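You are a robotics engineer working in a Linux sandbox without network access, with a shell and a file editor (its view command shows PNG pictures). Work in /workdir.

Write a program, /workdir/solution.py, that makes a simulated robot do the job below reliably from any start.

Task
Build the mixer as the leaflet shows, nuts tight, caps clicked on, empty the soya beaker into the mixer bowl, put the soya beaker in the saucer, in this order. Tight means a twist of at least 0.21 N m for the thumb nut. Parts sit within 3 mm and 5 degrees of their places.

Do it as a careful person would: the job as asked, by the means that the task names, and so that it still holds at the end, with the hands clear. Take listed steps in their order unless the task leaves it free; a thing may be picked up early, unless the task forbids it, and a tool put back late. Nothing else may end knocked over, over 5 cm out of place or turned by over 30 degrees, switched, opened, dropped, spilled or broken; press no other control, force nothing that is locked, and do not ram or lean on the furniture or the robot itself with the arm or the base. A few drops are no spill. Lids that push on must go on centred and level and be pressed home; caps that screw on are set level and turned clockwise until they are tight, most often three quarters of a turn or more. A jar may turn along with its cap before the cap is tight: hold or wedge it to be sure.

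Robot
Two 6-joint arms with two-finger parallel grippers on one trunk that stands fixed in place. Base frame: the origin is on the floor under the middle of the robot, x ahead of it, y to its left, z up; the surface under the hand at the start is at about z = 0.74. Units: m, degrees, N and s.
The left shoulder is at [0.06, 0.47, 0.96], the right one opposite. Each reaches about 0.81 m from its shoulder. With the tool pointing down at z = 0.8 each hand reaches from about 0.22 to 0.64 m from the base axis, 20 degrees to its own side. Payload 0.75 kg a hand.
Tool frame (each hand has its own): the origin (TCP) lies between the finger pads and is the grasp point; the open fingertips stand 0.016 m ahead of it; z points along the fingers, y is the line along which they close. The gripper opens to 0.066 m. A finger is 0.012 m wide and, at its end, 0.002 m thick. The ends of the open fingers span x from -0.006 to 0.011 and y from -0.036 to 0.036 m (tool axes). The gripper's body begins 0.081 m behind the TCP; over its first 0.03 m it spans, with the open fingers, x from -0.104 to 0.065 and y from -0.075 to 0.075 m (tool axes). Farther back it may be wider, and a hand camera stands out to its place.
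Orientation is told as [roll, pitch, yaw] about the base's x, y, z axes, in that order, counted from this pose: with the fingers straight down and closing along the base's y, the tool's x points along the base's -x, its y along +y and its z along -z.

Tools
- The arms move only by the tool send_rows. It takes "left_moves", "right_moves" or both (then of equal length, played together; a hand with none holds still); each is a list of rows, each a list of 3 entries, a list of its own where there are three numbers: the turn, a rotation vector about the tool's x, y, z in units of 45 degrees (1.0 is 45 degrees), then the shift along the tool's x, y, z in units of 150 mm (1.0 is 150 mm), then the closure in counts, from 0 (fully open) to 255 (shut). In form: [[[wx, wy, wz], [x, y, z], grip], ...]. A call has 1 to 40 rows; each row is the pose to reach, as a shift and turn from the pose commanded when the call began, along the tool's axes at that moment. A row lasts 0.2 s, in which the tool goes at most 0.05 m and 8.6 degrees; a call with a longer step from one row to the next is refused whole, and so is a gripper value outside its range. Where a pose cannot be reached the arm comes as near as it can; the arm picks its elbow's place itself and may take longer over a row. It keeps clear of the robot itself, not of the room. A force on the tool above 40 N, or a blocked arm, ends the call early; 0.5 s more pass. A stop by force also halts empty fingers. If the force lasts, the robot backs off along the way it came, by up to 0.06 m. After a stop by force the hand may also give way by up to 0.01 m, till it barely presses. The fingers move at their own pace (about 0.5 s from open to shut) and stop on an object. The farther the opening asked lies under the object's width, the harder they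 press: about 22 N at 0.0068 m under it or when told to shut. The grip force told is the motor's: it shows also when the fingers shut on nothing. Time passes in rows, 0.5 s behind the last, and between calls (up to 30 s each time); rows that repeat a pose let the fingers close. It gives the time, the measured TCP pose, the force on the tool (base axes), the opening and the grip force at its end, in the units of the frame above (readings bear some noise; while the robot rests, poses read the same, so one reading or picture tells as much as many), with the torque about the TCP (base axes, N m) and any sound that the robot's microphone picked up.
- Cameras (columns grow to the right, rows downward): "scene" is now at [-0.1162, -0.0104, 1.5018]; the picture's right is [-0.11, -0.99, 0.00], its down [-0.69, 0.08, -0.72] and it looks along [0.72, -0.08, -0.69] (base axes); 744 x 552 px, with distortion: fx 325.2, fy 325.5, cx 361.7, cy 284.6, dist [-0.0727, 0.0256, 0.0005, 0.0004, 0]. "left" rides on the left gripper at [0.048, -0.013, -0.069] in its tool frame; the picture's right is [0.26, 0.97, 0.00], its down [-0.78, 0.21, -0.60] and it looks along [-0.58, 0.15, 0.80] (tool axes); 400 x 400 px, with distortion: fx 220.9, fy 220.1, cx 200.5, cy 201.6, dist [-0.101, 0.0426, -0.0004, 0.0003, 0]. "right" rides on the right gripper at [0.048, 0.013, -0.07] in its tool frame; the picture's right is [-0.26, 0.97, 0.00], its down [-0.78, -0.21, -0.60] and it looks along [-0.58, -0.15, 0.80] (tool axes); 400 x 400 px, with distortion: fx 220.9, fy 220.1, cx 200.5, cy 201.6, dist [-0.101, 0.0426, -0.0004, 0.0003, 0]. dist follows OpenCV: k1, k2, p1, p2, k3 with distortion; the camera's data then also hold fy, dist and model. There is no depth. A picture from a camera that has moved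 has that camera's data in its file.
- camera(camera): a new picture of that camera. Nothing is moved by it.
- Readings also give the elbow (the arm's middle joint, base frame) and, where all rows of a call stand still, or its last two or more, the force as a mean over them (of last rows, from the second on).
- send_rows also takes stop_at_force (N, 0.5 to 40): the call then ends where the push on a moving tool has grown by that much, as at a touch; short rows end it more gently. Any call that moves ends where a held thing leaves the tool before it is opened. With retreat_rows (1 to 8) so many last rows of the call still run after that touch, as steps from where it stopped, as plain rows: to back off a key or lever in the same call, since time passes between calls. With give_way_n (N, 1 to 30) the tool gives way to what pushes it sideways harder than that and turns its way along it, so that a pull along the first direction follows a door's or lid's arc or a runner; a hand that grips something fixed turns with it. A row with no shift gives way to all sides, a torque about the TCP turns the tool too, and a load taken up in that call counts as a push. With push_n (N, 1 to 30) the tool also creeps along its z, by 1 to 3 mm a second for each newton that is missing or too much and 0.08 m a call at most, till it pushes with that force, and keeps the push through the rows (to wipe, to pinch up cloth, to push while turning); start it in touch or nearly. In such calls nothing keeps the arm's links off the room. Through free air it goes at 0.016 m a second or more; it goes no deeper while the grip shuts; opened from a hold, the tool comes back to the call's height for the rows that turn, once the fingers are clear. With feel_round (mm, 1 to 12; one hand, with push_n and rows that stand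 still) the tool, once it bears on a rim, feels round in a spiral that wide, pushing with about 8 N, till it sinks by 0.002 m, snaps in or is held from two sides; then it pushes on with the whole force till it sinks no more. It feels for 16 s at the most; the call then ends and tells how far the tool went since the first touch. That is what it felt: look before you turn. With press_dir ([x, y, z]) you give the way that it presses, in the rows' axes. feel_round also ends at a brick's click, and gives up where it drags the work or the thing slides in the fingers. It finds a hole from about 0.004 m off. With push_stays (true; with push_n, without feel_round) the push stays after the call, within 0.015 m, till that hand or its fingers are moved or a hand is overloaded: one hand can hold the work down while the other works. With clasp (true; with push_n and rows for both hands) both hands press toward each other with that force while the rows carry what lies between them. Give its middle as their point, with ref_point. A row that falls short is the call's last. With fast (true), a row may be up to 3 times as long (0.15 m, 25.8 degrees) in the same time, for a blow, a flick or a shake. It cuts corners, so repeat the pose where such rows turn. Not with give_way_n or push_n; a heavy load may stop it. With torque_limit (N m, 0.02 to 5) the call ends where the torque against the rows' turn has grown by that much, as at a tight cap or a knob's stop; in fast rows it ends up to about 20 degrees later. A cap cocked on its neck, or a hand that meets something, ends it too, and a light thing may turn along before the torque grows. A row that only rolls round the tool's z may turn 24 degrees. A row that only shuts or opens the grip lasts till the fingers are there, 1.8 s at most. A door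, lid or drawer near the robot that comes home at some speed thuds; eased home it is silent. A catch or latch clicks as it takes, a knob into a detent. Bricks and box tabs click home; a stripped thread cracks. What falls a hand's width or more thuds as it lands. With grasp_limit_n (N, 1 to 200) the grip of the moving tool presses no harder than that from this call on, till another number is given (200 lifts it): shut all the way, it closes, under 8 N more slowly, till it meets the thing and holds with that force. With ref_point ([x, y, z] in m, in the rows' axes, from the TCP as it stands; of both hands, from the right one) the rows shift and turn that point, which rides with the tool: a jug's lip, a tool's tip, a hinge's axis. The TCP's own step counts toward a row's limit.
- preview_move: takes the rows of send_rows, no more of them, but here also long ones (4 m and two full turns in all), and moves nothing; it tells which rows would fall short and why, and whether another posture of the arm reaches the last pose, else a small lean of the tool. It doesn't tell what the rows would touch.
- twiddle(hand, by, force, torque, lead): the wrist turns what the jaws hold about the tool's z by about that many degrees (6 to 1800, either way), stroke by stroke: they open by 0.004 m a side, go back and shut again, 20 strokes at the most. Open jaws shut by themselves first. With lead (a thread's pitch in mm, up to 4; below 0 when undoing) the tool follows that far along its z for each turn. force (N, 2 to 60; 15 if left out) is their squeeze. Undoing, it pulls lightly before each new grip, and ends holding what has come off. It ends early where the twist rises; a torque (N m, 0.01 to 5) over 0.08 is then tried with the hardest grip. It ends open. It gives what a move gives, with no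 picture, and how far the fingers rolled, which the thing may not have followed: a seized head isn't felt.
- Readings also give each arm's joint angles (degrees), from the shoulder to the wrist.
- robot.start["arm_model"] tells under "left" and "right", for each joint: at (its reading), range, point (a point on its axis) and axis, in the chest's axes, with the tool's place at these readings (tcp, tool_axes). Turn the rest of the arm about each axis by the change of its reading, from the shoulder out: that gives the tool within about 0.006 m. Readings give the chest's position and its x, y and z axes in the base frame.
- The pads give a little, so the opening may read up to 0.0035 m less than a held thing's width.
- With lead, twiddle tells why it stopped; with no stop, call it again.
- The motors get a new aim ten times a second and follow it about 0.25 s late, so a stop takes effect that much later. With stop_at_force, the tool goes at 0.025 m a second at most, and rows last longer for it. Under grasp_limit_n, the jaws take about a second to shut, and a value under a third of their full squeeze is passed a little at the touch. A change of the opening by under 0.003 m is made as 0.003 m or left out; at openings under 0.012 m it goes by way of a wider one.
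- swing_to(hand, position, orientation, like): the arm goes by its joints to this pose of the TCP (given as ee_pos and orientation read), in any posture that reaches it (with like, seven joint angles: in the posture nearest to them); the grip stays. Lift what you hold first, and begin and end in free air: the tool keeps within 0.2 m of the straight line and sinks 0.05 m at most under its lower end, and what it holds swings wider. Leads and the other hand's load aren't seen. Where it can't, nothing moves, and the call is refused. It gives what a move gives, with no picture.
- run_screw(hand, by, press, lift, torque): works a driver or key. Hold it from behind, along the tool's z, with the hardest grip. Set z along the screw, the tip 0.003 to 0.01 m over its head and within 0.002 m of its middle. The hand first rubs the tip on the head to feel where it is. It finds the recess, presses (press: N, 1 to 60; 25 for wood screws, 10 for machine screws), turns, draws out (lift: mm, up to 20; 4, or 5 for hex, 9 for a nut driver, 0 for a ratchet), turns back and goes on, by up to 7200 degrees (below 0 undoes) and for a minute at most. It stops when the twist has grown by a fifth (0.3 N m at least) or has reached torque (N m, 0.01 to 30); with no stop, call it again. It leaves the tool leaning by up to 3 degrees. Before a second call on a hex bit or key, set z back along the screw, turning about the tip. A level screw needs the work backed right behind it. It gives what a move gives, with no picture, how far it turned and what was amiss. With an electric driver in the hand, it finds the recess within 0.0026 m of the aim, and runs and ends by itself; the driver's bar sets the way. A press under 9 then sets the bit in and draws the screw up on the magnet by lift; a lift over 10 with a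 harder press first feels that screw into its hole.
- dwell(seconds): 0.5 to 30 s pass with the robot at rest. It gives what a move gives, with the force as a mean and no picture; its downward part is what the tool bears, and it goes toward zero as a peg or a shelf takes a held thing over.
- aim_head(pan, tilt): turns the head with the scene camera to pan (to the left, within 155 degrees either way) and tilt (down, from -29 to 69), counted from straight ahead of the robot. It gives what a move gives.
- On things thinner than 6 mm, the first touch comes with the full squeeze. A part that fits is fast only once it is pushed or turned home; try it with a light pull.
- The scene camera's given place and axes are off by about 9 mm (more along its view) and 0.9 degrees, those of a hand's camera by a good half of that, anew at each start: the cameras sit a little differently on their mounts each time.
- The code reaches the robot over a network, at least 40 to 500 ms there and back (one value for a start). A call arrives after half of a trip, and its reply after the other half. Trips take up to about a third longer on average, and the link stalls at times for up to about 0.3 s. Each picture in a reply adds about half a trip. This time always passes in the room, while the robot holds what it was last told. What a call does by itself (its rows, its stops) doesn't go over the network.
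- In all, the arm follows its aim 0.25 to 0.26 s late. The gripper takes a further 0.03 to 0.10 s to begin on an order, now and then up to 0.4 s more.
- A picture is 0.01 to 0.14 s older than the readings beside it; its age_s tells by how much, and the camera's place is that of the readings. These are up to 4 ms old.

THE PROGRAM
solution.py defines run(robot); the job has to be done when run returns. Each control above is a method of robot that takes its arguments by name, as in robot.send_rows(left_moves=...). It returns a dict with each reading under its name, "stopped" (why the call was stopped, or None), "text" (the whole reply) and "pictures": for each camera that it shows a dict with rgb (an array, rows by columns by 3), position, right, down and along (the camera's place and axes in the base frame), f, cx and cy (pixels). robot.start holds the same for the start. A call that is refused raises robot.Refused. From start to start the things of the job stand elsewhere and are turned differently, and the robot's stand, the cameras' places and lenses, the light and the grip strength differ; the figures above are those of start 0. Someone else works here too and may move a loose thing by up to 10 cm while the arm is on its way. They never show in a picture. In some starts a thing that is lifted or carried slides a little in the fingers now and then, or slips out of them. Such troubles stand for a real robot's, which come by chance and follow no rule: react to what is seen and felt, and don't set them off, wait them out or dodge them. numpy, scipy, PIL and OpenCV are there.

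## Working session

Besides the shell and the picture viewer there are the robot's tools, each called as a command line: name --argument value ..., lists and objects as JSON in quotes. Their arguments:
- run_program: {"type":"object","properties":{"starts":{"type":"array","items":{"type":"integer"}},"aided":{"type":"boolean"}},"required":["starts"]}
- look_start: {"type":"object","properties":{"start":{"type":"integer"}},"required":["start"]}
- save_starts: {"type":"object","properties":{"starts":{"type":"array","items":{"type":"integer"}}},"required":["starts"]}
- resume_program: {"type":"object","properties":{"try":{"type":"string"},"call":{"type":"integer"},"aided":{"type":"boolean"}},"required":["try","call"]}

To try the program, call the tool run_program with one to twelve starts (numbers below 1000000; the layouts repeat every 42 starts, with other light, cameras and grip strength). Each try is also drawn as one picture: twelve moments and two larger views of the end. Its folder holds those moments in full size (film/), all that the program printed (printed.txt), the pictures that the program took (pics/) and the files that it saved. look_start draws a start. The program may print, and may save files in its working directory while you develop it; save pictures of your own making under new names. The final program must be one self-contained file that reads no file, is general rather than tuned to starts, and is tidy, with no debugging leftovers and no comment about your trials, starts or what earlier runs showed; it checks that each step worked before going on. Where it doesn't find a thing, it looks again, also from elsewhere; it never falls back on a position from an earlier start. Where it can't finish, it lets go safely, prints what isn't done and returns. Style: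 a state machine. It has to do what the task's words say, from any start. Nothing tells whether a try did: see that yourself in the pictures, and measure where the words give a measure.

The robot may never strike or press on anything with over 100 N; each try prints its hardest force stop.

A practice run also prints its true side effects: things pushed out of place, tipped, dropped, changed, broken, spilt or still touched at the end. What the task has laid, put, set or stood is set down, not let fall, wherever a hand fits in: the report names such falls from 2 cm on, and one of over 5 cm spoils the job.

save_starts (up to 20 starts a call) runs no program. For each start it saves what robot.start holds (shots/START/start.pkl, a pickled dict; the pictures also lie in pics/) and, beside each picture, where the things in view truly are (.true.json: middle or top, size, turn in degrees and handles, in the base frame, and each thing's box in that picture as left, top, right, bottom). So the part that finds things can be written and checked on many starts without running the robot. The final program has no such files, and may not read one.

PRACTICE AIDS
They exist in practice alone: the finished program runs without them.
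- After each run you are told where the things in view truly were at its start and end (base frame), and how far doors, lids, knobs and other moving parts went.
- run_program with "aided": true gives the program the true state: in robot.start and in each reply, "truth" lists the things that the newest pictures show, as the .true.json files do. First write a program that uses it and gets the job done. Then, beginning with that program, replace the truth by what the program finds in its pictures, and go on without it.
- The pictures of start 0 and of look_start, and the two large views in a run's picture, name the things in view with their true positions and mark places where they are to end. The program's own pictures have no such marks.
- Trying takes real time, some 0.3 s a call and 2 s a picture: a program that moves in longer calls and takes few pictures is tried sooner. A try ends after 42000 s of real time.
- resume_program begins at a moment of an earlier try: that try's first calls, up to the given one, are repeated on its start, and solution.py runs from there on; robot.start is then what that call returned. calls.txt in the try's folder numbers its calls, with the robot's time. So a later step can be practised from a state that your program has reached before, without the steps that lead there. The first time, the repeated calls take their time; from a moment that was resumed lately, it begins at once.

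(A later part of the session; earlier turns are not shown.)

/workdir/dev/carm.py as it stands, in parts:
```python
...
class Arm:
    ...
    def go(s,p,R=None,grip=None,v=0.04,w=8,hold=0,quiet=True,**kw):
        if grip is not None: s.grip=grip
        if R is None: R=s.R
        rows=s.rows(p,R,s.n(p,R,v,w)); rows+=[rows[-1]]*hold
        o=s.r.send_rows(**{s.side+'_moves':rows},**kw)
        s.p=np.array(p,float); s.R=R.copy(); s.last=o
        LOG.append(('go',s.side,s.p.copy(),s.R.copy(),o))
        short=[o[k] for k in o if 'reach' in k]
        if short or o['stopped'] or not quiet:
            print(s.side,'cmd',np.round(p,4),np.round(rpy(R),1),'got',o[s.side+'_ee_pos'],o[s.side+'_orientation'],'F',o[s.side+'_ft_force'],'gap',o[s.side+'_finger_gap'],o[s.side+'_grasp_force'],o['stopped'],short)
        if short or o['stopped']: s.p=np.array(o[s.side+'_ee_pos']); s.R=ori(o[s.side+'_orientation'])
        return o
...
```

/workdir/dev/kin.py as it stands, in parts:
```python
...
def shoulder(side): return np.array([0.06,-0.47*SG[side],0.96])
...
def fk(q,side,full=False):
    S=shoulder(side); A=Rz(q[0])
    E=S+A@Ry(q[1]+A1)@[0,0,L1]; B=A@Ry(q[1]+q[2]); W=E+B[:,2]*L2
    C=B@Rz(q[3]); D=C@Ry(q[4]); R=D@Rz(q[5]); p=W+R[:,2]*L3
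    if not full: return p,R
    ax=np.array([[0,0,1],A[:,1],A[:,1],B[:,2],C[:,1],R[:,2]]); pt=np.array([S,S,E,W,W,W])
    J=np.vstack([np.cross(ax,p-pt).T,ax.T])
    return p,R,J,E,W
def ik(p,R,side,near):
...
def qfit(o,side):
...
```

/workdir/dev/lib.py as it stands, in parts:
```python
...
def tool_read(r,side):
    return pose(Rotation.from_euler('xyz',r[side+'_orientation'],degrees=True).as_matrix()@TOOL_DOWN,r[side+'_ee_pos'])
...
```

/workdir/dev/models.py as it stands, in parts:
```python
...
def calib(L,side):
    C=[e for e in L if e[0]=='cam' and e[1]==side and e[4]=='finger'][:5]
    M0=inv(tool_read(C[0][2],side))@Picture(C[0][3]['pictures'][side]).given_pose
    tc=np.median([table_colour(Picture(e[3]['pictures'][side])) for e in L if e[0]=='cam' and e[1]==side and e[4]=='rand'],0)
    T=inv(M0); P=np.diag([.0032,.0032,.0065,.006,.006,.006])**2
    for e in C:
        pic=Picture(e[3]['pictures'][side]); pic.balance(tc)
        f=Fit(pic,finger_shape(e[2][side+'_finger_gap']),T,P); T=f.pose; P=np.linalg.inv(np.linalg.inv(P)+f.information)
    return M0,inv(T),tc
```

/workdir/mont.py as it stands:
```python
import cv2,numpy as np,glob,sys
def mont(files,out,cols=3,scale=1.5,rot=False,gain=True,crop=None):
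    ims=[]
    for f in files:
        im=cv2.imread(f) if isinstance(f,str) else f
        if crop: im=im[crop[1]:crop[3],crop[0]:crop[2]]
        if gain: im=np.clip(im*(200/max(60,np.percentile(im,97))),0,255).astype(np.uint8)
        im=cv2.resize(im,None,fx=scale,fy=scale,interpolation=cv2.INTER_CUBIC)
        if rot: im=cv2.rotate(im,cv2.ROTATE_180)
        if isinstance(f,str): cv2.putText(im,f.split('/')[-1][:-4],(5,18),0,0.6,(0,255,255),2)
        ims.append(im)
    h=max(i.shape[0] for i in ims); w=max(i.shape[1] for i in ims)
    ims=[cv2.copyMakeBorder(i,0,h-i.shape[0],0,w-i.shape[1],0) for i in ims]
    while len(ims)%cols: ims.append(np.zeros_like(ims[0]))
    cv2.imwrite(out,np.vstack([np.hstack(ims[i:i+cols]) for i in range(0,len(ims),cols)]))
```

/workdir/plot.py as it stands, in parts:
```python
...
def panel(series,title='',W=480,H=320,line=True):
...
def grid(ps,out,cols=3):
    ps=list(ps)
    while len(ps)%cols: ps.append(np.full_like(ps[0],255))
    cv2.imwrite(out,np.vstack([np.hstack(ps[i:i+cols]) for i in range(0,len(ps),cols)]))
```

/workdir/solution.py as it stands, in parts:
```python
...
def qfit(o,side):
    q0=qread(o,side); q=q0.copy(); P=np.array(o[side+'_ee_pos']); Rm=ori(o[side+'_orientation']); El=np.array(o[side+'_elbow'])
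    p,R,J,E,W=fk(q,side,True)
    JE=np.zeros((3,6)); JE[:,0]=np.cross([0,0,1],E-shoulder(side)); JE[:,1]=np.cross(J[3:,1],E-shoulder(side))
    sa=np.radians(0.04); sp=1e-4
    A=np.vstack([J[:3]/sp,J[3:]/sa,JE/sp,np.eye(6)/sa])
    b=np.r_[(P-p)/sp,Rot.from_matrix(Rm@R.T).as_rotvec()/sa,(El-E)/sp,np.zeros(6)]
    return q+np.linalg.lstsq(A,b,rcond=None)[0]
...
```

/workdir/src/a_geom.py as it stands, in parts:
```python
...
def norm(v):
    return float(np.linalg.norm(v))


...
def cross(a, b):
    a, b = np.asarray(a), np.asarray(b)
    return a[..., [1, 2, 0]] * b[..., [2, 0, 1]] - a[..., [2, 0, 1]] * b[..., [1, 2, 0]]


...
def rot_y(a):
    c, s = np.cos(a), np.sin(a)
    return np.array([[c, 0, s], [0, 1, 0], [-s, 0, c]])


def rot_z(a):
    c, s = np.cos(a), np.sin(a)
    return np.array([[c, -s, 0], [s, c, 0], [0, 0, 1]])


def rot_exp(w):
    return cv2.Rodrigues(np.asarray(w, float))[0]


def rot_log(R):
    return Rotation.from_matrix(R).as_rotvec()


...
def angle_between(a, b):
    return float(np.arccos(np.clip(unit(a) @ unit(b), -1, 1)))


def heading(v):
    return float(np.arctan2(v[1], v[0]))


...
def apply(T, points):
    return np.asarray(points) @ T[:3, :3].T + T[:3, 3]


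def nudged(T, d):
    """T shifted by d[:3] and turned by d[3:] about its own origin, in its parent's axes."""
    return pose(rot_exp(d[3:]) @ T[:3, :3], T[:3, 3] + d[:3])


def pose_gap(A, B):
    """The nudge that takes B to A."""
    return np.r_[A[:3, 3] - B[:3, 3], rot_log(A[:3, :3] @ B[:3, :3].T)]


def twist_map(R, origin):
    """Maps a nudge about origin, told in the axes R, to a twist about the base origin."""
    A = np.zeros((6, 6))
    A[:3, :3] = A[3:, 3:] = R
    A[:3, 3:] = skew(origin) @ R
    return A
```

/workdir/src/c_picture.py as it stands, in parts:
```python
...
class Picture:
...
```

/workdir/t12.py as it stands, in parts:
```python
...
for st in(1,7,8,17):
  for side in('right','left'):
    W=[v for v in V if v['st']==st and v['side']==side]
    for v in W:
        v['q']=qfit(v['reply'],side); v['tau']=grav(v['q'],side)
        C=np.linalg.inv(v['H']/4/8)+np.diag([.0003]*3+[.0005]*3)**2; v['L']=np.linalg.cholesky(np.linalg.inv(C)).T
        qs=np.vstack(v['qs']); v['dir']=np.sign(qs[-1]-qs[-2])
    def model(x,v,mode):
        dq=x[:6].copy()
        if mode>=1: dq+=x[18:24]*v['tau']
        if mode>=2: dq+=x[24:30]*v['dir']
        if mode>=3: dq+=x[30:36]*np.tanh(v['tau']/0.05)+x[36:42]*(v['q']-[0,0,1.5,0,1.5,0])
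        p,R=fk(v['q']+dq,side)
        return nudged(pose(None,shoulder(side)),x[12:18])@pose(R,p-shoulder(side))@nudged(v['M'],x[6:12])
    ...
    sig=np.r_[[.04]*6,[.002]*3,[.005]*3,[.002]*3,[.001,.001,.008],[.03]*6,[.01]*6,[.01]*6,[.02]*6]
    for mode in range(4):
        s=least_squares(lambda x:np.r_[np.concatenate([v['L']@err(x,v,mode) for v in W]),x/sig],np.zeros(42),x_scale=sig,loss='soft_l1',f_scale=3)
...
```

```bash
cd /workdir && python - <<'E'
s=open('t12.py').read()
s=s.replace("qs=np.vstack(v['qs']); v['dir']=np.sign(qs[-1]-qs[-2])","qs=np.vstack([x[2] for x in LL[:v['k']] if x[0]=='go' and x[1]==side]); v['dir']=np.sign(qs[-1]-qs[-2])")
s=s.replace("  for side in('right','left'):","  LL=pickle.load(open(f'runs/014_start{st}/log.pkl','rb'))\n  for side in('right','left'):")
open('t12.py','w').write(s)
E
time python t12.py
```

```text
1 right 0 chi 0.4 mm [0.859 1.166 0.547] deg [0.195 0.134 0.157]
1 right 1 chi 0.4 mm [0.834 1.264 0.457] deg [0.159 0.131 0.142]
1 right 2 chi 0.3 mm [0.762 1.118 0.426] deg [0.164 0.116 0.108]
    off [-0.851 -0.055  0.201  2.629 -0.69  -2.094] flex [ 0.     0.015 -0.081  0.101 -0.031  0.007] dir [-0.019 -0.003 -0.033 -0.019 -0.041 -0.076] 
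    mount [-0.737  0.246 -0.271] [ 0.069 -0.035 -0.038] base [-2.718 -1.136 -0.11 ] [ 0.018  0.004 -0.034]
1 right 3 chi 0.3 mm [0.756 0.947 0.377] deg [0.147 0.11  0.126]
    off [-0.807 -0.097  0.554  2.641 -0.751 -2.101] flex [-0.     0.038 -0.188  0.451  0.015  0.046] dir [-0.018  0.001 -0.031 -0.015 -0.044 -0.072] 
    mount [-0.62   0.27  -0.607] [ 0.068 -0.053 -0.038] base [-2.729 -1.153 -0.306] [ 0.012  0.001 -0.032]
    sgn [ 0.    -0.006  0.034 -0.013 -0.031 -0.016] gain% [-0.108 -0.429 -0.201  0.297 -0.146 -0.03 ]
1 left 0 chi 0.7 mm [0.665 0.989 0.515] deg [0.194 0.138 0.289]
1 left 1 chi 0.6 mm [0.851 0.951 0.681] deg [0.195 0.142 0.276]
1 left 2 chi 0.6 mm [0.798 0.726 0.512] deg [0.19  0.136 0.261]
    off [ 0.331  0.558  0.439 -0.21   3.968  2.34 ] flex [ 0.     0.005 -0.26  -0.472  0.275  0.473] dir [-0.032 -0.02  -0.02  -0.054 -0.056 -0.018] 
    mount [-0.495 -0.382 -0.451] [-0.187 -0.09   0.043] base [10.322  1.029  0.238] [ 0.013 -0.026  0.013]
1 left 3 chi 0.6 mm [0.904 0.831 0.615] deg [0.203 0.088 0.252]
    off [ 0.518  0.368  0.418 -0.204  3.995  2.502] flex [ 0.     0.068 -0.319 -1.445  1.15   0.05 ] dir [-0.042 -0.017 -0.009 -0.063 -0.067 -0.071] 
    mount [-0.319 -0.101 -0.637] [-0.204 -0.052  0.04 ] base [9.095 0.836 0.669] [ 0.009 -0.023  0.021]
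    sgn [ 0.     0.023  0.026 -0.016 -0.045  0.123] gain% [ 0.144 -0.319  0.224 -0.859  0.347  0.137]
7 right 0 chi 0.7 mm [1.015 1.031 0.761] deg [0.171 0.178 0.127]
7 right 1 chi 0.7 mm [0.997 0.919 0.745] deg [0.166 0.171 0.118]
7 right 2 chi 0.5 mm [0.924 0.706 0.57 ] deg [0.126 0.129 0.083]
    off [ 0.239  0.18   0.244  0.482 -0.369  0.848] flex [-0.    -0.003 -0.125 -0.289  0.039  0.391] dir [0.018 0.031 0.086 0.09  0.065 0.092] 
    mount [-0.673 -0.255 -0.389] [-0.037 -0.075  0.015] base [ 1.138 -3.468 -0.371] [-0.017 -0.026  0.01 ]
7 right 3 chi 0.5 mm [0.735 0.651 0.502] deg [0.125 0.117 0.093]
    off [ 0.16   0.221  0.095  0.474 -0.322  0.838] flex [-0.    -0.048 -0.055 -0.261  0.626  0.048] dir [0.018 0.025 0.084 0.093 0.062 0.086] 
    mount [-0.758 -0.272  0.012] [-0.031 -0.097  0.015] base [ 1.47  -3.198 -0.387] [-0.009 -0.027  0.006]
    sgn [ 0.     0.014  0.006 -0.013 -0.074  0.064] gain% [ 0.212  0.614  0.115 -0.03   0.172  0.026]
7 left 0 chi 0.5 mm [0.737 0.49  0.672] deg [0.151 0.179 0.117]
7 left 1 chi 0.5 mm [0.939 0.452 0.593] deg [0.137 0.174 0.137]
7 left 2 chi 0.4 mm [0.848 0.467 0.491] deg [0.106 0.112 0.117]
    off [ 0.888 -0.083  1.21  -1.874  0.435 -1.581] flex [-0.     0.009 -0.314 -0.154  0.027 -1.024] dir [0.01  0.02  0.036 0.068 0.04  0.14 ] 
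    mount [-0.466 -0.182 -0.377] [ 0.046 -0.133 -0.019] base [-1.374 -0.822 -0.19 ] [ 0.004 -0.006  0.035]
7 left 3 chi 0.4 mm [0.709 0.57  0.427] deg [0.095 0.121 0.1  ]
    off [ 0.95   0.045  0.829 -1.866  0.465 -1.55 ] flex [-0.    -0.02  -0.223 -0.352  0.161 -0.16 ] dir [0.014 0.02  0.035 0.067 0.037 0.13 ] 
    mount [-0.42  -0.174 -0.732] [ 0.021 -0.119 -0.019] base [-1.57  -0.878 -0.09 ] [-0.002 -0.     0.038]
    sgn [ 0.     0.003  0.051 -0.068 -0.001 -0.368] gain% [ 0.094  0.498  0.246 -0.546  0.202  0.062]
8 right 0 chi 0.3 mm [0.618 0.953 0.506] deg [0.169 0.131 0.081]
8 right 1 chi 0.3 mm [0.609 0.87  0.289] deg [0.136 0.099 0.076]
8 right 2 chi 0.3 mm [0.626 0.996 0.316] deg [0.126 0.096 0.086]
    off [-1.243 -0.43   0.345  4.469  0.126  2.405] flex [ 0.     0.022 -0.006 -0.245  0.043  0.015] dir [0.004 0.014 0.023 0.013 0.011 0.021] 
    mount [-0.34  -0.057 -0.936] [ 0.026 -0.043  0.035] base [ 1.774 -4.457 -0.242] [ 0.013 -0.018 -0.049]
8 right 3 chi 0.3 mm [0.685 0.862 0.325] deg [0.12  0.103 0.071]
    off [-1.228 -0.332 -0.031  4.478  0.137  2.382] flex [ 0.     0.029  0.072 -0.118 -0.118 -0.005] dir [0.003 0.011 0.022 0.014 0.013 0.01 ] 
    mount [-0.254  0.068 -1.086] [ 0.05  -0.038  0.033] base [ 1.436 -4.779 -0.165] [ 0.007 -0.019 -0.048]
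    sgn [-0.    -0.021 -0.002 -0.025 -0.008  0.003] gain% [-0.062 -0.072  0.038  0.045 -0.111  0.052]
8 left 0 chi 0.3 mm [0.829 1.455 0.485] deg [0.235 0.16  0.116]
8 left 1 chi 0.3 mm [0.923 1.371 0.557] deg [0.22  0.149 0.096]
8 left 2 chi 0.3 mm [0.734 1.313 0.46 ] deg [0.223 0.122 0.114]
    off [ 0.392 -0.211  0.492 -1.496 -0.168 -1.687] flex [-0.     0.008 -0.203  0.246  0.205 -0.097] dir [ 0.015  0.013 -0.006  0.023 -0.005  0.023] 
    mount [-0.817  0.186  0.154] [ 0.12  -0.015 -0.025] base [-2.377  0.395 -0.242] [-0.023  0.037  0.016]
8 left 3 chi 0.3 mm [0.794 1.321 0.525] deg [0.222 0.125 0.101]
    off [ 0.375 -0.018  0.377 -1.507 -0.169 -1.693] flex [ 0.    -0.037 -0.174 -0.242  0.049 -0.015] dir [ 0.013  0.013 -0.004  0.028 -0.004  0.031] 
    mount [-0.781  0.125  0.285] [ 0.112 -0.007 -0.024] base [-2.259  0.419 -0.369] [-0.021  0.035  0.015]
    sgn [ 0.    -0.001  0.024  0.056  0.005 -0.044] gain% [-0.027  0.337 -0.088 -0.236 -0.171  0.009]
17 right 0 chi 0.7 mm [1.344 1.707 0.665] deg [0.199 0.266 0.13 ]
17 right 1 chi 0.7 mm [1.294 1.733 0.629] deg [0.188 0.28  0.14 ]
17 right 2 chi 0.5 mm [1.147 1.506 0.735] deg [0.211 0.222 0.102]
    off [-0.348 -0.19   0.425  1.545 -0.003 -1.133] flex [-0.     0.006 -0.091  0.086  0.079 -0.574] dir [0.018 0.003 0.096 0.077 0.072 0.076] 
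    mount [-0.853  0.01   0.307] [-0.088 -0.057 -0.022] base [ 0.952 -1.228  0.273] [ 0.096  0.091 -0.014]
17 right 3 chi 0.5 mm [1.123 1.428 0.783] deg [0.205 0.226 0.112]
    off [-0.363 -0.014  0.062  1.546  0.029 -1.094] flex [ 0.    -0.058  0.036 -0.066 -0.306  0.012] dir [ 0.018 -0.     0.095  0.076  0.074  0.067] 
    mount [-0.887  0.092  0.257] [-0.092 -0.05  -0.023] base [ 1.574 -1.287 -0.371] [ 0.086  0.078 -0.014]
    sgn [ 0.    -0.001  0.004  0.026 -0.026 -0.088] gain% [ 0.141  0.56  -0.078  0.025 -0.34   0.069]
17 left 0 chi 0.5 mm [0.793 0.87  0.739] deg [0.162 0.231 0.126]
17 left 1 chi 0.5 mm [1.027 0.902 0.516] deg [0.164 0.191 0.135]
17 left 2 chi 0.4 mm [0.781 0.808 0.525] deg [0.097 0.176 0.154]
    off [ 0.256 -0.096  0.415 -0.993 -0.159 -4.397] flex [-0.     0.01  -0.096 -0.235 -0.534 -0.808] dir [ 0.025 -0.001  0.044  0.098  0.082  0.091] 
    mount [-0.61   0.307  0.672] [ 0.045 -0.186 -0.06 ] base [-0.56   1.069 -0.141] [ 0.005 -0.004  0.01 ]
17 left 3 chi 0.4 mm [0.79  0.881 0.511] deg [0.086 0.156 0.152]
    off [ 0.366 -0.208  0.444 -0.984 -0.151 -4.355] flex [-0.     0.018 -0.094 -0.808 -0.697 -0.114] dir [ 0.025 -0.005  0.03   0.1    0.078  0.102] 
    mount [-0.468  0.447  0.73 ] [ 0.042 -0.189 -0.062] base [-0.493  0.597 -0.058] [ 0.003 -0.005  0.015]
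    sgn [-0.    -0.013  0.028  0.     0.064 -0.232] gain% [ 0.186  0.129  0.117 -0.55   0.046  0.077]
real	0m58.222s
user	0m57.994s
sys	0m0.196s
```

```bash
cd /workdir && python - <<'E'
s=open('t12.py').read()
s=s.replace("v['q']=qfit(v['reply'],side);","q0=qfit(v['reply'],side); Tt=Picture(LL[v['k']][3]['pictures'][side]).given_pose@inv(M0); v['q']=ik(Tt[:3,3],Tt[:3,:3],side,q0); v['dq']=v['q']-q0;")
s=s.replace("    for v in W:\n        q0","    Ms=[inv(tool_read(v['reply'],side))@Picture(LL[v['k']][3]['pictures'][side]).given_pose for v in W]; D=np.array([pose_gap(m,Ms[0]) for m in Ms]); M0=nudged(Ms[0],np.median(D,0)); print('M0',M0[:3,3]*1e3,rot_log(M0[:3,:3]),'start',(inv(tool_read(LL[0][1],side))@Picture(LL[0][1]['pictures'][side]).given_pose)[:3,3]*1e3,D.std(0)*1e3)\n    for v in W:\n        q0")
s=s.replace("    def model(","    print('   dq*dir',np.mean([v['dq']*v['dir'] for v in W],0)/DEG,np.std([v['dq'] for v in W],0)/DEG)\n    def model(")
s=s.replace("for mode in range(4)","for mode in (1,2)")
open('t12.py','w').write(s)
E
time python t12.py
```

```text
M0 [ 47.715  13.229 -69.423] [-0.448 -0.582  1.758] start [ 48.037  13.958 -69.299] [0.975 0.628 0.388 1.581 1.502 1.461]
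   dq*dir [0.034 0.057 0.092 0.065 0.066 0.084] [0.075 0.141 0.253 0.101 0.138 0.134]
1 right 1 chi 0.6 mm [1.066 1.379 0.714] deg [0.173 0.131 0.224]
1 right 2 chi 0.5 mm [0.786 1.301 0.689] deg [0.149 0.121 0.156]
    off [-0.881  0.2    0.058  2.652 -0.604 -2.133] flex [-0.    -0.003 -0.08   0.198  0.003  0.062] dir [-0.03  -0.011 -0.073 -0.04  -0.067 -0.138] 
    mount [-0.83   0.884 -0.305] [ 0.091 -0.035 -0.048] base [-3.011 -2.425  0.055] [ 0.016  0.009 -0.035]
M0 [ 48.039 -12.804 -69.155] [-0.544 -0.418  1.263] start [ 48.483 -12.077 -69.093] [0.451 0.472 0.346 1.614 1.601 1.656]
   dq*dir [ 0.027  0.03  -0.01  -0.006  0.065  0.054] [0.05  0.108 0.18  0.089 0.118 0.143]
1 left 1 chi 0.8 mm [1.051 0.987 1.014] deg [0.216 0.163 0.257]
1 left 2 chi 0.7 mm [0.783 0.825 0.966] deg [0.222 0.143 0.254]
    off [ 0.301  0.498  0.592 -0.266  4.056  2.366] flex [-0.     0.011 -0.324 -0.432  0.56   0.44 ] dir [-0.038 -0.01  -0.042 -0.082 -0.09  -0.049] 
    mount [-0.4   -0.447 -0.124] [-0.229 -0.034  0.044] base [11.089  0.765  0.242] [ 0.008 -0.022  0.012]
M0 [ 48.507  11.964 -69.862] [-0.448 -0.582  1.758] start [ 48.044  11.43  -69.894] [1.03  0.935 0.584 2.754 1.865 2.333]
   dq*dir [0.07  0.102 0.03  0.092 0.085 0.081] [0.144 0.219 0.37  0.143 0.207 0.178]
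7 right 1 chi 0.3 mm [0.58  0.466 0.318] deg [0.071 0.122 0.049]
7 right 2 chi 0.3 mm [0.59  0.463 0.323] deg [0.069 0.114 0.053]
    off [ 0.243  0.195 -0.027  0.47  -0.39   0.813] flex [ 0.    -0.006 -0.03  -0.185 -0.048 -0.097] dir [-0.002  0.001 -0.002 -0.005  0.002  0.012] 
    mount [ 0.116 -0.713 -0.816] [-0.003 -0.053  0.024] base [ 1.502 -2.206 -0.426] [-0.013 -0.016  0.01 ]
M0 [ 47.759 -12.809 -68.994] [-0.543 -0.418  1.263] start [ 47.357 -13.261 -68.914] [0.691 0.673 0.39  1.673 2.015 2.511]
   dq*dir [0.03  0.096 0.234 0.09  0.096 0.138] [0.054 0.154 0.299 0.139 0.195 0.18 ]
7 left 1 chi 0.2 mm [0.936 0.799 0.257] deg [0.122 0.114 0.04 ]
7 left 2 chi 0.2 mm [0.976 0.796 0.263] deg [0.121 0.097 0.045]
    off [ 0.885 -0.144  0.582 -1.951  0.51  -1.555] flex [ 0.     0.019 -0.151 -0.281 -0.048 -0.255] dir [ 0.004  0.002 -0.001 -0.015  0.004  0.007] 
    mount [-0.517  0.047 -0.203] [ 0.091 -0.064 -0.023] base [-1.525 -0.123 -0.243] [ 0.002 -0.008  0.035]
M0 [ 48.55   12.047 -69.621] [-0.448 -0.582  1.76 ] start [ 49.066  12.091 -69.852] [0.757 1.025 0.435 1.035 1.294 1.485]
   dq*dir [ 0.038 -0.01  -0.161  0.032  0.002  0.028] [0.1   0.201 0.389 0.072 0.208 0.152]
8 right 1 chi 0.3 mm [0.612 0.891 0.383] deg [0.148 0.085 0.055]
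8 right 2 chi 0.3 mm [0.573 0.757 0.339] deg [0.12  0.078 0.047]
    off [-1.269 -0.301  0.428  4.434  0.142  2.344] flex [ 0.     0.014 -0.066 -0.256  0.031 -0.11 ] dir [-0.004 -0.003 -0.021 -0.02  -0.02  -0.031] 
    mount [ 0.323 -0.511 -0.942] [ 0.062 -0.019  0.045] base [ 2.528 -4.042 -0.186] [ 0.015 -0.006 -0.05 ]
M0 [ 47.708 -12.8   -69.106] [-0.543 -0.418  1.265] start [ 48.037 -13.34  -69.118] [0.575 0.37  0.317 1.026 1.221 1.265]
   dq*dir [0.024 0.02  0.06  0.013 0.032 0.075] [0.043 0.071 0.128 0.084 0.088 0.12 ]
8 left 1 chi 0.3 mm [0.794 1.43  0.444] deg [0.3   0.182 0.173]
8 left 2 chi 0.3 mm [0.828 1.498 0.431] deg [0.281 0.143 0.153]
    off [ 0.442 -0.204  0.349 -1.512 -0.241 -1.598] flex [-0.     0.012 -0.162  0.089  0.248 -0.274] dir [-0.011  0.    -0.037 -0.023 -0.034 -0.014] 
    mount [-0.509  0.01   0.032] [ 0.078  0.01  -0.022] base [-2.55   0.803 -0.21 ] [-0.027  0.038  0.018]
M0 [ 47.64   12.953 -69.546] [-0.447 -0.582  1.76 ] start [ 46.894  12.892 -69.818] [0.771 0.989 0.581 2.117 1.759 2.28 ]
   dq*dir [0.046 0.077 0.266 0.08  0.137 0.158] [0.097 0.178 0.345 0.144 0.208 0.224]
17 right 1 chi 0.3 mm [1.13  1.412 0.561] deg [0.222 0.226 0.085]
17 right 2 chi 0.3 mm [1.11  1.384 0.568] deg [0.216 0.225 0.082]
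    off [-0.451 -0.098  0.512  1.547  0.066 -1.259] flex [ 0.    -0.003 -0.148 -0.036  0.106  0.383] dir [-0.004 -0.001 -0.    -0.001 -0.001  0.001] 
    mount [-1.067  0.105 -0.327] [-0.078  0.008 -0.026] base [-0.343 -1.175 -0.462] [ 0.09   0.084 -0.018]
M0 [ 48.517 -12.85  -68.663] [-0.543 -0.419  1.265] start [ 48.261 -12.179 -68.88 ] [0.753 0.604 0.502 2.723 2.017 2.611]
   dq*dir [0.044 0.101 0.241 0.089 0.114 0.102] [0.078 0.185 0.349 0.169 0.254 0.178]
17 left 1 chi 0.2 mm [1.118 0.808 0.419] deg [0.085 0.186 0.065]
17 left 2 chi 0.2 mm [1.091 0.775 0.501] deg [0.088 0.205 0.075]
    off [ 0.338 -0.077  0.117 -0.985 -0.129 -4.296] flex [-0.     0.015 -0.045 -0.021  0.016 -0.403] dir [-0.001 -0.001 -0.014  0.002  0.007  0.003] 
    mount [-0.177 -0.078  0.115] [ 0.027 -0.034 -0.055] base [-0.845 -0.001 -0.558] [-0.001 -0.007  0.014]
real	0m29.418s
user	0m29.232s
sys	0m0.180s
```

```bash
cd /workdir
cat > t13.py <<'E'
exec(open('dev/lib.py').read()); exec(open('dev/kin.py').read())
V=pickle.load(open('dev/views.pkl','rb'))
def grav(q,side):
    p,R,J,E,W=fk(q,side,True); S=shoulder(side); ax=J[3:].T; pt=[S,S,E,W,W,W]
    ms=[(0.9,(S+E)/2,1),(0.8,(E+W)/2,2),(0.75,W+R[:,2]*0.085+R[:,0]*(-0.01),5)]
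    return np.array([sum(ax[j]@np.cross(c-pt[j],[0,0,-9.81*m]) for m,c,l in ms if l>=j) for j in range(6)])
M0={'right':pose(rot_exp([-.448,-.582,1.759]),[.048,.0128,-.0696]),'left':pose(rot_exp([-.543,-.418,1.264]),[.048,-.0128,-.06905])}
D=[]
for st in(1,7,8,17):
  LL=pickle.load(open(f'runs/014_start{st}/log.pkl','rb'))
  for side in('right','left'):
    for v in [v for v in V if v['st']==st and v['side']==side]:
        q0=qfit(v['reply'],side); Tt=Picture(LL[v['k']][3]['pictures'][side]).given_pose@inv(M0[side]); q=ik(Tt[:3,3],Tt[:3,:3],side,q0)
        qs=np.vstack([x[2] for x in LL[:v['k']] if x[0]=='go' and x[1]==side]); vel=qs[-1]-qs[-2]
        D.append(np.r_[(q-qs[-1])/DEG,vel/DEG,grav(q,side),st*2+(side=='left'),(q0-qs[-1])/DEG])
D=np.array(D); ps=[]
for j in range(6):
    up=D[:,6+j]>.3; dn=D[:,6+j]<-.3
    x=D[:,12+j] if j else D[:,13]
    ps.append(panel([(x[up],D[up,j]),(x[dn],D[dn,j])],f'J{j+1} lag vs torque (blue +, red -)',line=False))
    for nm,m in(('+',up),('-',dn)):
        c=np.polyfit(x[m],D[m,j],1); r=D[m,j]-np.polyval(c,x[m]); print(j+1,nm,c,r.std(),[round(float(r[D[m,18]==k].mean()),2) for k in np.unique(D[:,18])])
grid(ps,'v/a.png')
E
python t13.py
```

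```text
1 + [ 0.017 -0.259] 0.18337127964345923 [0.13, -0.16, -0.05, -0.01, -0.0, 0.01, -0.04, 0.11]
1 - [-0.003  0.199] 0.2028709454919896 [0.16, 0.04, -0.18, -0.08, 0.0, -0.08, 0.0, 0.12]
2 + [0.024 0.204] 0.5397017450855164 [0.21, -0.21, -0.23, 0.47, -0.53, 0.16, 0.4, -0.11]
2 - [0.142 1.158] 0.500918525144765 [0.12, 0.21, -0.28, 0.09, -0.35, 0.32, 0.2, 0.05]
3 + [ 0.025 -0.206] 0.5741405918957883 [-0.22, 0.07, 0.18, -0.35, 0.49, -0.08, -0.38, 0.32]
3 - [-0.907  3.953] 0.9167769728740899 [-0.56, 0.45, 0.18, -0.59, 0.82, -0.1, -0.69, 0.39]
4 + [ 0.868 -0.185] 0.16842884338412456 [-0.01, 0.07, 0.06, 0.11, -0.1, 0.07, -0.05, -0.06]
4 - [0.833 0.181] 0.18986730647419495 [-0.01, 0.18, -0.01, 0.01, 0.03, 0.08, -0.07, -0.19]
5 + [ 0.651 -0.237] 0.47056552578938937 [0.07, -0.27, 0.03, 0.24, -0.37, 0.13, 0.33, -0.29]
5 - [1.058 0.186] 0.3781469872928021 [0.04, -0.11, -0.01, 0.19, -0.14, 0.01, 0.19, -0.2]
6 + [ 3.812 -0.225] 0.3121229843164473 [0.07, -0.05, -0.19, -0.0, -0.04, -0.09, 0.02, 0.46]
6 - [2.003 0.251] 0.28634970930226805 [0.15, -0.08, -0.15, -0.1, -0.11, -0.08, 0.16, 0.08]
```

View /workdir/v/a.png

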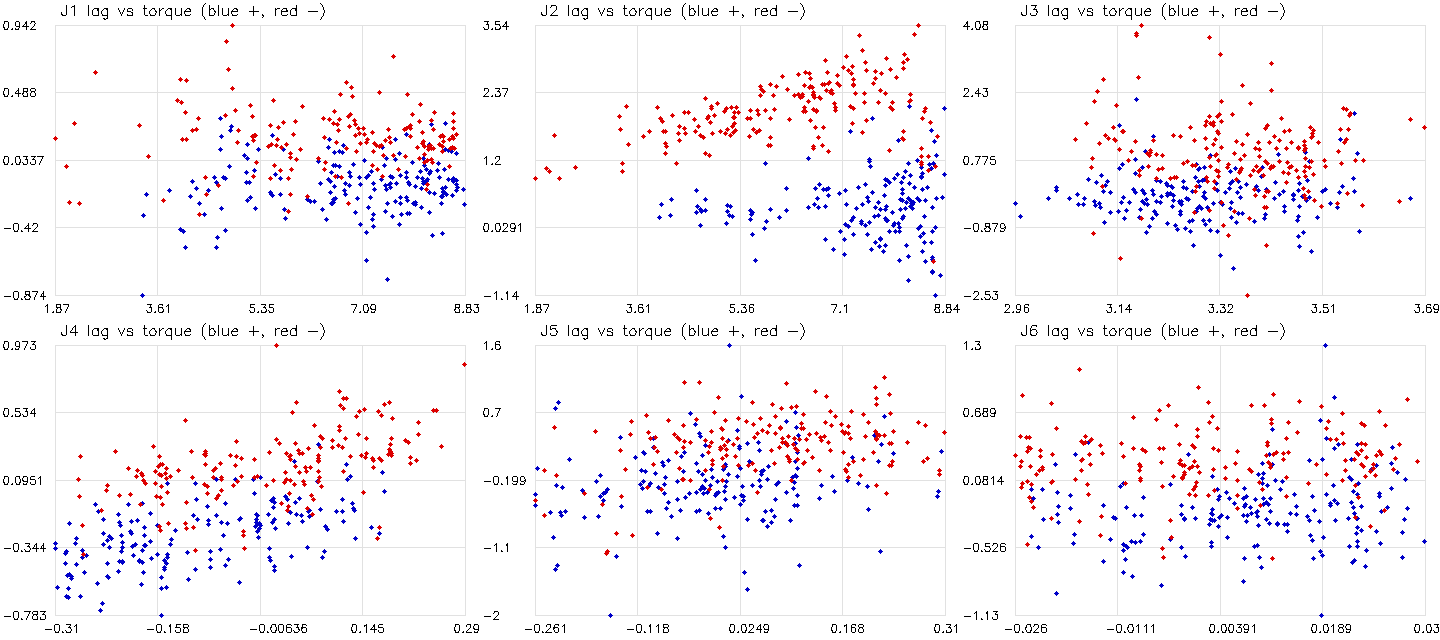

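```bash
cd /workdir && cat > src/e_estimator.py <<'E'
# ---------------------------------------------------------------------------
# One Kalman filter over the arms' errors, the cameras' mounts and the things' poses
# ---------------------------------------------------------------------------

def variances(shift_mm, turn_deg):
    return np.diag(np.r_[np.broadcast_to(shift_mm, 3) * MM, np.broadcast_to(turn_deg, 3) * DEG] ** 2)


class Estimator:
    """Also stands for the base frame, the root of all frames."""

    def __init__(self):
        self.P = np.zeros((0, 0))
        self.members = []

    def enrol(self, member, covariance):
        index = slice(len(self.P), len(self.P) + len(covariance))
        self.P = np.pad(self.P, (0, len(covariance)))
        self.P[index, index] = covariance
        self.members.append(member)
        return index

    def locate(self):
        return np.eye(4), np.zeros((6, len(self.P)))

    def spread(self, A):
        return A @ self.P @ A.T

    def correct(self, A, information, pull):
        PA = self.P @ A.T
        gain = PA @ np.linalg.inv(np.eye(len(A)) + information @ A @ PA)
        self.P -= gain @ information @ PA.T
        self.P = (self.P + self.P.T) / 2
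        step = gain @ pull
        for member in self.members:
            member.shift(step[member.index])

    def replace(self, index, A):
        """Redefines the states at index as A times the present states."""
        F = np.eye(len(self.P))
        F[index] = A
        self.P = F @ self.P @ F.T


class Frame:
    """An estimated pose that rides on a parent: the base, a hand or another thing."""

    def __init__(self, estimator, parent, local, covariance):
        self.estimator, self.parent, self.local = estimator, parent, local
        self.index = estimator.enrol(self, covariance)

    def shift(self, step):
        self.local = nudged(self.local, step)

    def locate(self):
        """The pose in the base frame, and its twist for each state of the filter."""
        outer, J = self.parent.locate()
        T = outer @ self.local
        J[:, self.index] += twist_map(outer[:3, :3], T[:3, 3])
        return T, J

    @property
    def pose(self):
        return self.locate()[0]

    def attach(self, parent):
        self.local, A = relative(self, parent)
        self.estimator.replace(self.index, A)
        self.parent = parent

    def loosen(self, covariance):
        self.estimator.P[self.index, self.index] += covariance

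    def reset(self, parent, local, covariance):
        self.parent, self.local = parent, local
        self.estimator.replace(self.index, 0)
        self.loosen(covariance)


def relative(frame, viewer):
    """The pose of frame in viewer's frame, and its nudge for each state of the filter."""
    (T, J), (outer, Jo) = frame.locate(), viewer.locate()
    return inv(outer) @ T, np.linalg.solve(twist_map(outer[:3, :3], T[:3, 3]), J - Jo)


E
cat > src/f_arm.py <<'E'
# ---------------------------------------------------------------------------
# The arms: kinematics, and moves that allow for the joints' play
# ---------------------------------------------------------------------------

class Setback(Exception):
    """A step did not work as meant; the state machine decides how to go on."""


def orientation_matrix(roll_pitch_yaw):
    return Rotation.from_euler("xyz", roll_pitch_yaw, degrees=True).as_matrix() @ TOOL_DOWN


def raised(T, height):
    return pose(T[:3, :3], T[:3, 3] + UP * height)


class Arm:
    UPPER, CRANKED, FOREARM, HAND = 0.30585, 11.227 * DEG, 0.3, 0.1998
    LOWEST = np.radians([-120, -95, 14, -150, 18, -168])
    HIGHEST = np.radians([120, 66, 165, 150, 120, 168])
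    OFFSETS = np.radians([1.0, 0.4, 0.5, 2.6, 2.0, 2.6])
    WANDER = np.radians([0.04, 0.04, 0.06, 0.08, 0.08, 0.08])
    OPENING = 0.066

    def __init__(self, robot, estimator, side):
        self.robot, self.estimator, self.side = robot, estimator, side
        self.sign = 1 if side == "right" else -1
        self.shoulder = np.array([0.06, -0.47 * self.sign, 0.96])
        self.errors = np.zeros(15)
        self.index = estimator.enrol(self, np.diag(np.r_[self.OFFSETS, self.WANDER, 0.005, 0.005, 0.001] ** 2))
        self.q = None
        self.read(robot.start)
        self.command, self.sense = self.q.copy(), np.zeros(6)
        self.grip, self.held = 0, None

    # Kinematics. Joint vectors are readings; poses are true ones, as far as the filter knows.

    def chain(self, q):
        """The nominal tool pose, and each joint's axis and a point on it."""
        turret = rot_z(q[0])
        elbow = self.shoulder + (turret @ rot_y(q[1] + self.CRANKED))[:, 2] * self.UPPER
        forearm = turret @ rot_y(q[1] + q[2])
        wrist = elbow + forearm[:, 2] * self.FOREARM
        rolled = forearm @ rot_z(q[3])
        R = rolled @ rot_y(q[4]) @ rot_z(q[5])
        axes = np.array([UP, turret[:, 1], turret[:, 1], forearm[:, 2], rolled[:, 1], R[:, 2]])
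        points = np.array([self.shoulder, self.shoulder, elbow, wrist, wrist, wrist])
        return pose(R, wrist + R[:, 2] * self.HAND), axes, points

    def inverse(self, T):
        w = T[:3, 3] - T[:3, 2] * self.HAND - self.shoulder
        a, b, d = self.UPPER, self.FOREARM, norm(w)
        lift = np.arccos(np.clip((a * a + d * d - b * b) / (2 * a * d), -1, 1))
        bend = np.arccos(np.clip((d * d - a * a - b * b) / (2 * a * b), -1, 1))
        q1, q2, q3 = heading(w), angle_between(w, UP) - lift - self.CRANKED, bend + self.CRANKED
        M = (rot_z(q1) @ rot_y(q2 + q3)).T @ T[:3, :3]
        return np.array([q1, q2, q3, heading(M[:, 2]), angle_between(M[:, 2], UP), np.arctan2(M[2, 1], -M[2, 0])])

    def shift(self, step):
        self.errors += step

    def tool_at(self, q):
        T = self.chain(q + self.errors[:6] + self.errors[6:12])[0]
        T[:3, 3] += self.errors[12:]
        return T

    @property
    def pose(self):
        return self.tool_at(self.q)

    def locate(self):
        _, axes, points = self.chain(self.q + self.errors[:6])
        twists = np.vstack([cross(points + self.errors[12:], axes).T, axes.T])
        J = self.estimator.locate()[1]
        J[:, self.index] = np.hstack([twists, twists, np.eye(6, 3)])
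        return self.pose, J

    def solve(self, T, margin=0.0):
        """The readings at which the tool truly is at T, or None if it can't get there."""
        q = self.inverse(pose(T[:3, :3], T[:3, 3] - self.errors[12:])) - self.errors[:6] - self.errors[6:12]
        return q if (q > self.LOWEST + margin).all() and (q < self.HIGHEST - margin).all() else None

    # Readings

    def note(self, T):
        """Takes in a read tool pose; the part of the arm's error that wanders fades with travel."""
        q = self.inverse(T)
        if self.q is not None:
            keep = np.exp(-norm(q - self.q) / (40 * DEG) - 0.01)
            wander = slice(self.index.start + 6, self.index.start + 12)
            self.errors[6:12] *= keep
            self.estimator.replace(wander, keep * np.eye(len(self.estimator.P))[wander])
            self.estimator.P[wander, wander] += (1 - keep ** 2) * np.diag(self.WANDER ** 2)
        self.q = q

    def read(self, reply):
        side = self.side
        self.read_pose = pose(orientation_matrix(reply[side + "_orientation"]), reply[side + "_ee_pos"])
        self.gap, self.force = reply[side + "_finger_gap"], np.array(reply[side + "_ft_force"])
        self.note(self.read_pose)
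        return reply

    # Moves

    def play(self, q):
        """How far the readings rest from the command after moving upward and after moving downward."""
        T, axes, points = self.chain(q)
        wrist_load = cross(T[:3, 2] * 0.085, -7.4 * UP) @ axes[3:].T
        shoulder_load = 16 * np.hypot(*(points[3] - self.shoulder)[:2])
        sag = np.r_[0, 0.6 + 0.085 * shoulder_load, 0.4, 0.8 * wrist_load]
        half = np.array([0.2, 0.5 + 0.06 * shoulder_load, 0.45, 0.19, 0.25, 0.22])
        return (sag - half) * DEG, (sag + half) * DEG

    def commands_along(self, path):
        """Commands that make the readings follow path; a joint that turns round first takes up its play."""
        commands, last, command = [], self.q, self.command
        for q in path:
            moving = np.abs(q - last) > 0.02 * DEG
            turning = moving & (np.sign(q - last) != self.sense)
            self.sense = np.where(moving, np.sign(q - last), self.sense)
            lag = np.where(self.sense > 0, *self.play(q))
            if turning.any() and not commands:
                commands.append(np.where(turning, last - lag, command))
            command = np.where(moving, q - lag, command)
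            commands.append(command)
            last = np.where(moving, q, last)
        return commands

    def rows_for(self, commands):
        """Splits the commands into steps that a row may take."""
        steps, last = [], self.command
        for q in commands:
            gap = pose_gap(self.chain(q)[0], self.chain(last)[0])
            count = int(max(norm(gap[:3]) / 0.046, norm(gap[3:]) / (8.0 * DEG))) + 1
            steps += [last + (q - last) * (k + 1) / count for k in range(count)]
            last = q
        return steps

    def send(self, commands, **options):
        """Plays joint commands; returns the last reply."""
        steps = self.rows_for(commands)
        while True:
            batch, steps = steps[:40], steps[40:]
            back = inv(self.chain(self.command)[0])
            rows = [[list(rot_log(D[:3, :3]) / (45 * DEG)), list(D[:3, 3] / 0.15), self.grip]
                    for D in (back @ self.chain(q)[0] for q in batch)]
            reply = self.read(self.robot.send_rows(**{self.side + "_moves": rows}, **options))
            self.command = batch[-1]
            self.stopped = reply["stopped"] or next((key for key in reply if "out of reach" in key), None)
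            if self.stopped:
                self.rebase()
            if self.stopped or not steps:
                return reply

    def rebase(self):
        """After a stop, the robot counts its rows from where the tool stands."""
        self.command, self.sense = self.q.copy(), np.zeros(6)

    def follow(self, path, rest=1, contact=False, **options):
        """Moves along a path of readings. In free air, where it ends tells where the command lies."""
        before = self.q
        commands = self.commands_along(path)
        reply = self.send(commands + commands[-1:] * rest, **options)
        if not self.stopped and not contact:
            rising, falling = self.play(self.q)
            lag = np.clip(self.q - self.command, rising, falling)
            driven = (self.q - before) * self.sense > 0.06 * DEG
            self.command = self.q - np.where(driven, np.where(self.sense > 0, rising, falling), lag)
        return reply

    def straight(self, goal, step=0.02, start=None):
        """Readings along the straight way to goal, or None."""
        start = self.pose if start is None else start
        gap = pose_gap(goal, start)
        count = int(max(norm(gap[:3]), norm(gap[3:]) * 0.2) / step) + 1
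        path = [self.solve(nudged(start, gap * (k + 1) / count), -2 * DEG) for k in range(count)]
        return None if any(q is None for q in path) else path

    def move(self, goal, step=0.02, **options):
        path = self.straight(goal, step)
        if path is None:
            raise Setback("a straight move is out of reach")
        return self.follow(path, **options)

    def settle(self, goal, point=(0, 0, 0), across=0.4 * MM, along=1.5 * MM, lean=0.7 * DEG, tries=6):
        """Brings a point of the tool to its place in goal, with the joints that have the least play."""
        allowed = np.array([across, across, along, lean, lean, lean])
        for _ in range(tries):
            T = self.pose
            at = apply(T, point)
            miss = np.r_[apply(goal, point) - at, pose_gap(goal, T)[3:]] / allowed
            if np.abs(miss).max() < 1 and norm(miss[:2]) < 1:
                return True
            _, axes, points = self.chain(self.q)
            J = np.vstack([cross(axes, at - points).T, axes.T]) / allowed[:, None]
            best = None
            for free in ([0, 4], [0, 4, 5], [0, 3, 4, 5], [0, 1, 4, 5], [0, 1, 3, 4, 5], range(6)):
                free, dq = list(free), np.zeros(6)
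                dq[free] = np.linalg.lstsq(J[:, free], miss, rcond=1e-3)[0]
                risk = np.where(dq * self.sense > 0, 0.3, 1.0) @ (np.abs(dq) > 0.02 * DEG) * 0.1
                cost = norm(J @ dq - miss) + risk + 0.25 * np.count_nonzero(dq[1:3])
                if best is None or cost < best[0]:
                    best = cost, dq
            self.follow([self.q + best[1]], rest=1)
            if self.stopped:
                return False
        return False

    def set_grip(self, gap, rows=1, **options):
        self.grip = int(np.clip(round(255 * (1 - gap / self.OPENING)), 0, 255))
        return self.send([self.command] * rows, **options)

    def swing(self, T):
        """A long move through free air that also puts the command at a known place."""
        angles = Rotation.from_matrix(T[:3, :3] @ TOOL_DOWN).as_euler("xyz", degrees=True)
        self.read(self.robot.swing_to(hand=self.side, position=list(T[:3, 3]), orientation=list(angles)))
        self.command, self.sense = self.inverse(T), np.zeros(6)


E
cat > dev/build.py <<'E'
import sys,glob
parts=[open(f).read().rstrip('\n')+'\n\n\n' for f in sorted(glob.glob('/workdir/src/*.py'))]
parts+=[open(f).read().rstrip('\n')+'\n\n\n' for f in sys.argv[1:]]
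open('/workdir/solution.py','w').write(''.join(parts).rstrip('\n')+'\n')
E
cat > dev/x1.py <<'E'
def run(robot):
    E=Estimator(); A={s:Arm(robot,E,s) for s in('left','right')}
    for s,a in A.items(): a.swing(pose(TOOL_DOWN,[0.33,-0.42*a.sign,1.08]))
    a=A['right']; rng=np.random.default_rng(0); np.set_printoptions(precision=2,suppress=True,linewidth=150)
    for k in range(10):
        r=rng.uniform(.4,.55); az=rng.uniform(0,.9)
        G=pose(rot_z(az+rng.uniform(-1,1))@TOOL_DOWN,a.shoulder*[1,1,0]+[r*np.cos(az),r*np.sin(az),.93])
        a.move(raised(G,.05),.04); a.move(G,.015)
        e=lambda G: pose_gap(G,a.pose)*np.r_[[1e3]*3,[1/DEG]*3]
        print('r %.2f arrive'%r,e(G))
        for off in (np.zeros(3),rng.normal(size=3)*[.002,.002,0],rng.normal(size=3)*[.001,.001,0]):
            G=pose(G[:3,:3],G[:3,3]+off); n=0
            while n<7 and not a.settle(G,tries=1): n+=1
            print('   settle',n,e(G))
        G=raised(G,-.01); a.move(G,.004); print('   down10',e(G))
        G=raised(G,.02); a.move(G,.01); print('   up20  ',e(G))
E
python dev/build.py dev/x1.py
```

```text
(no output)
```

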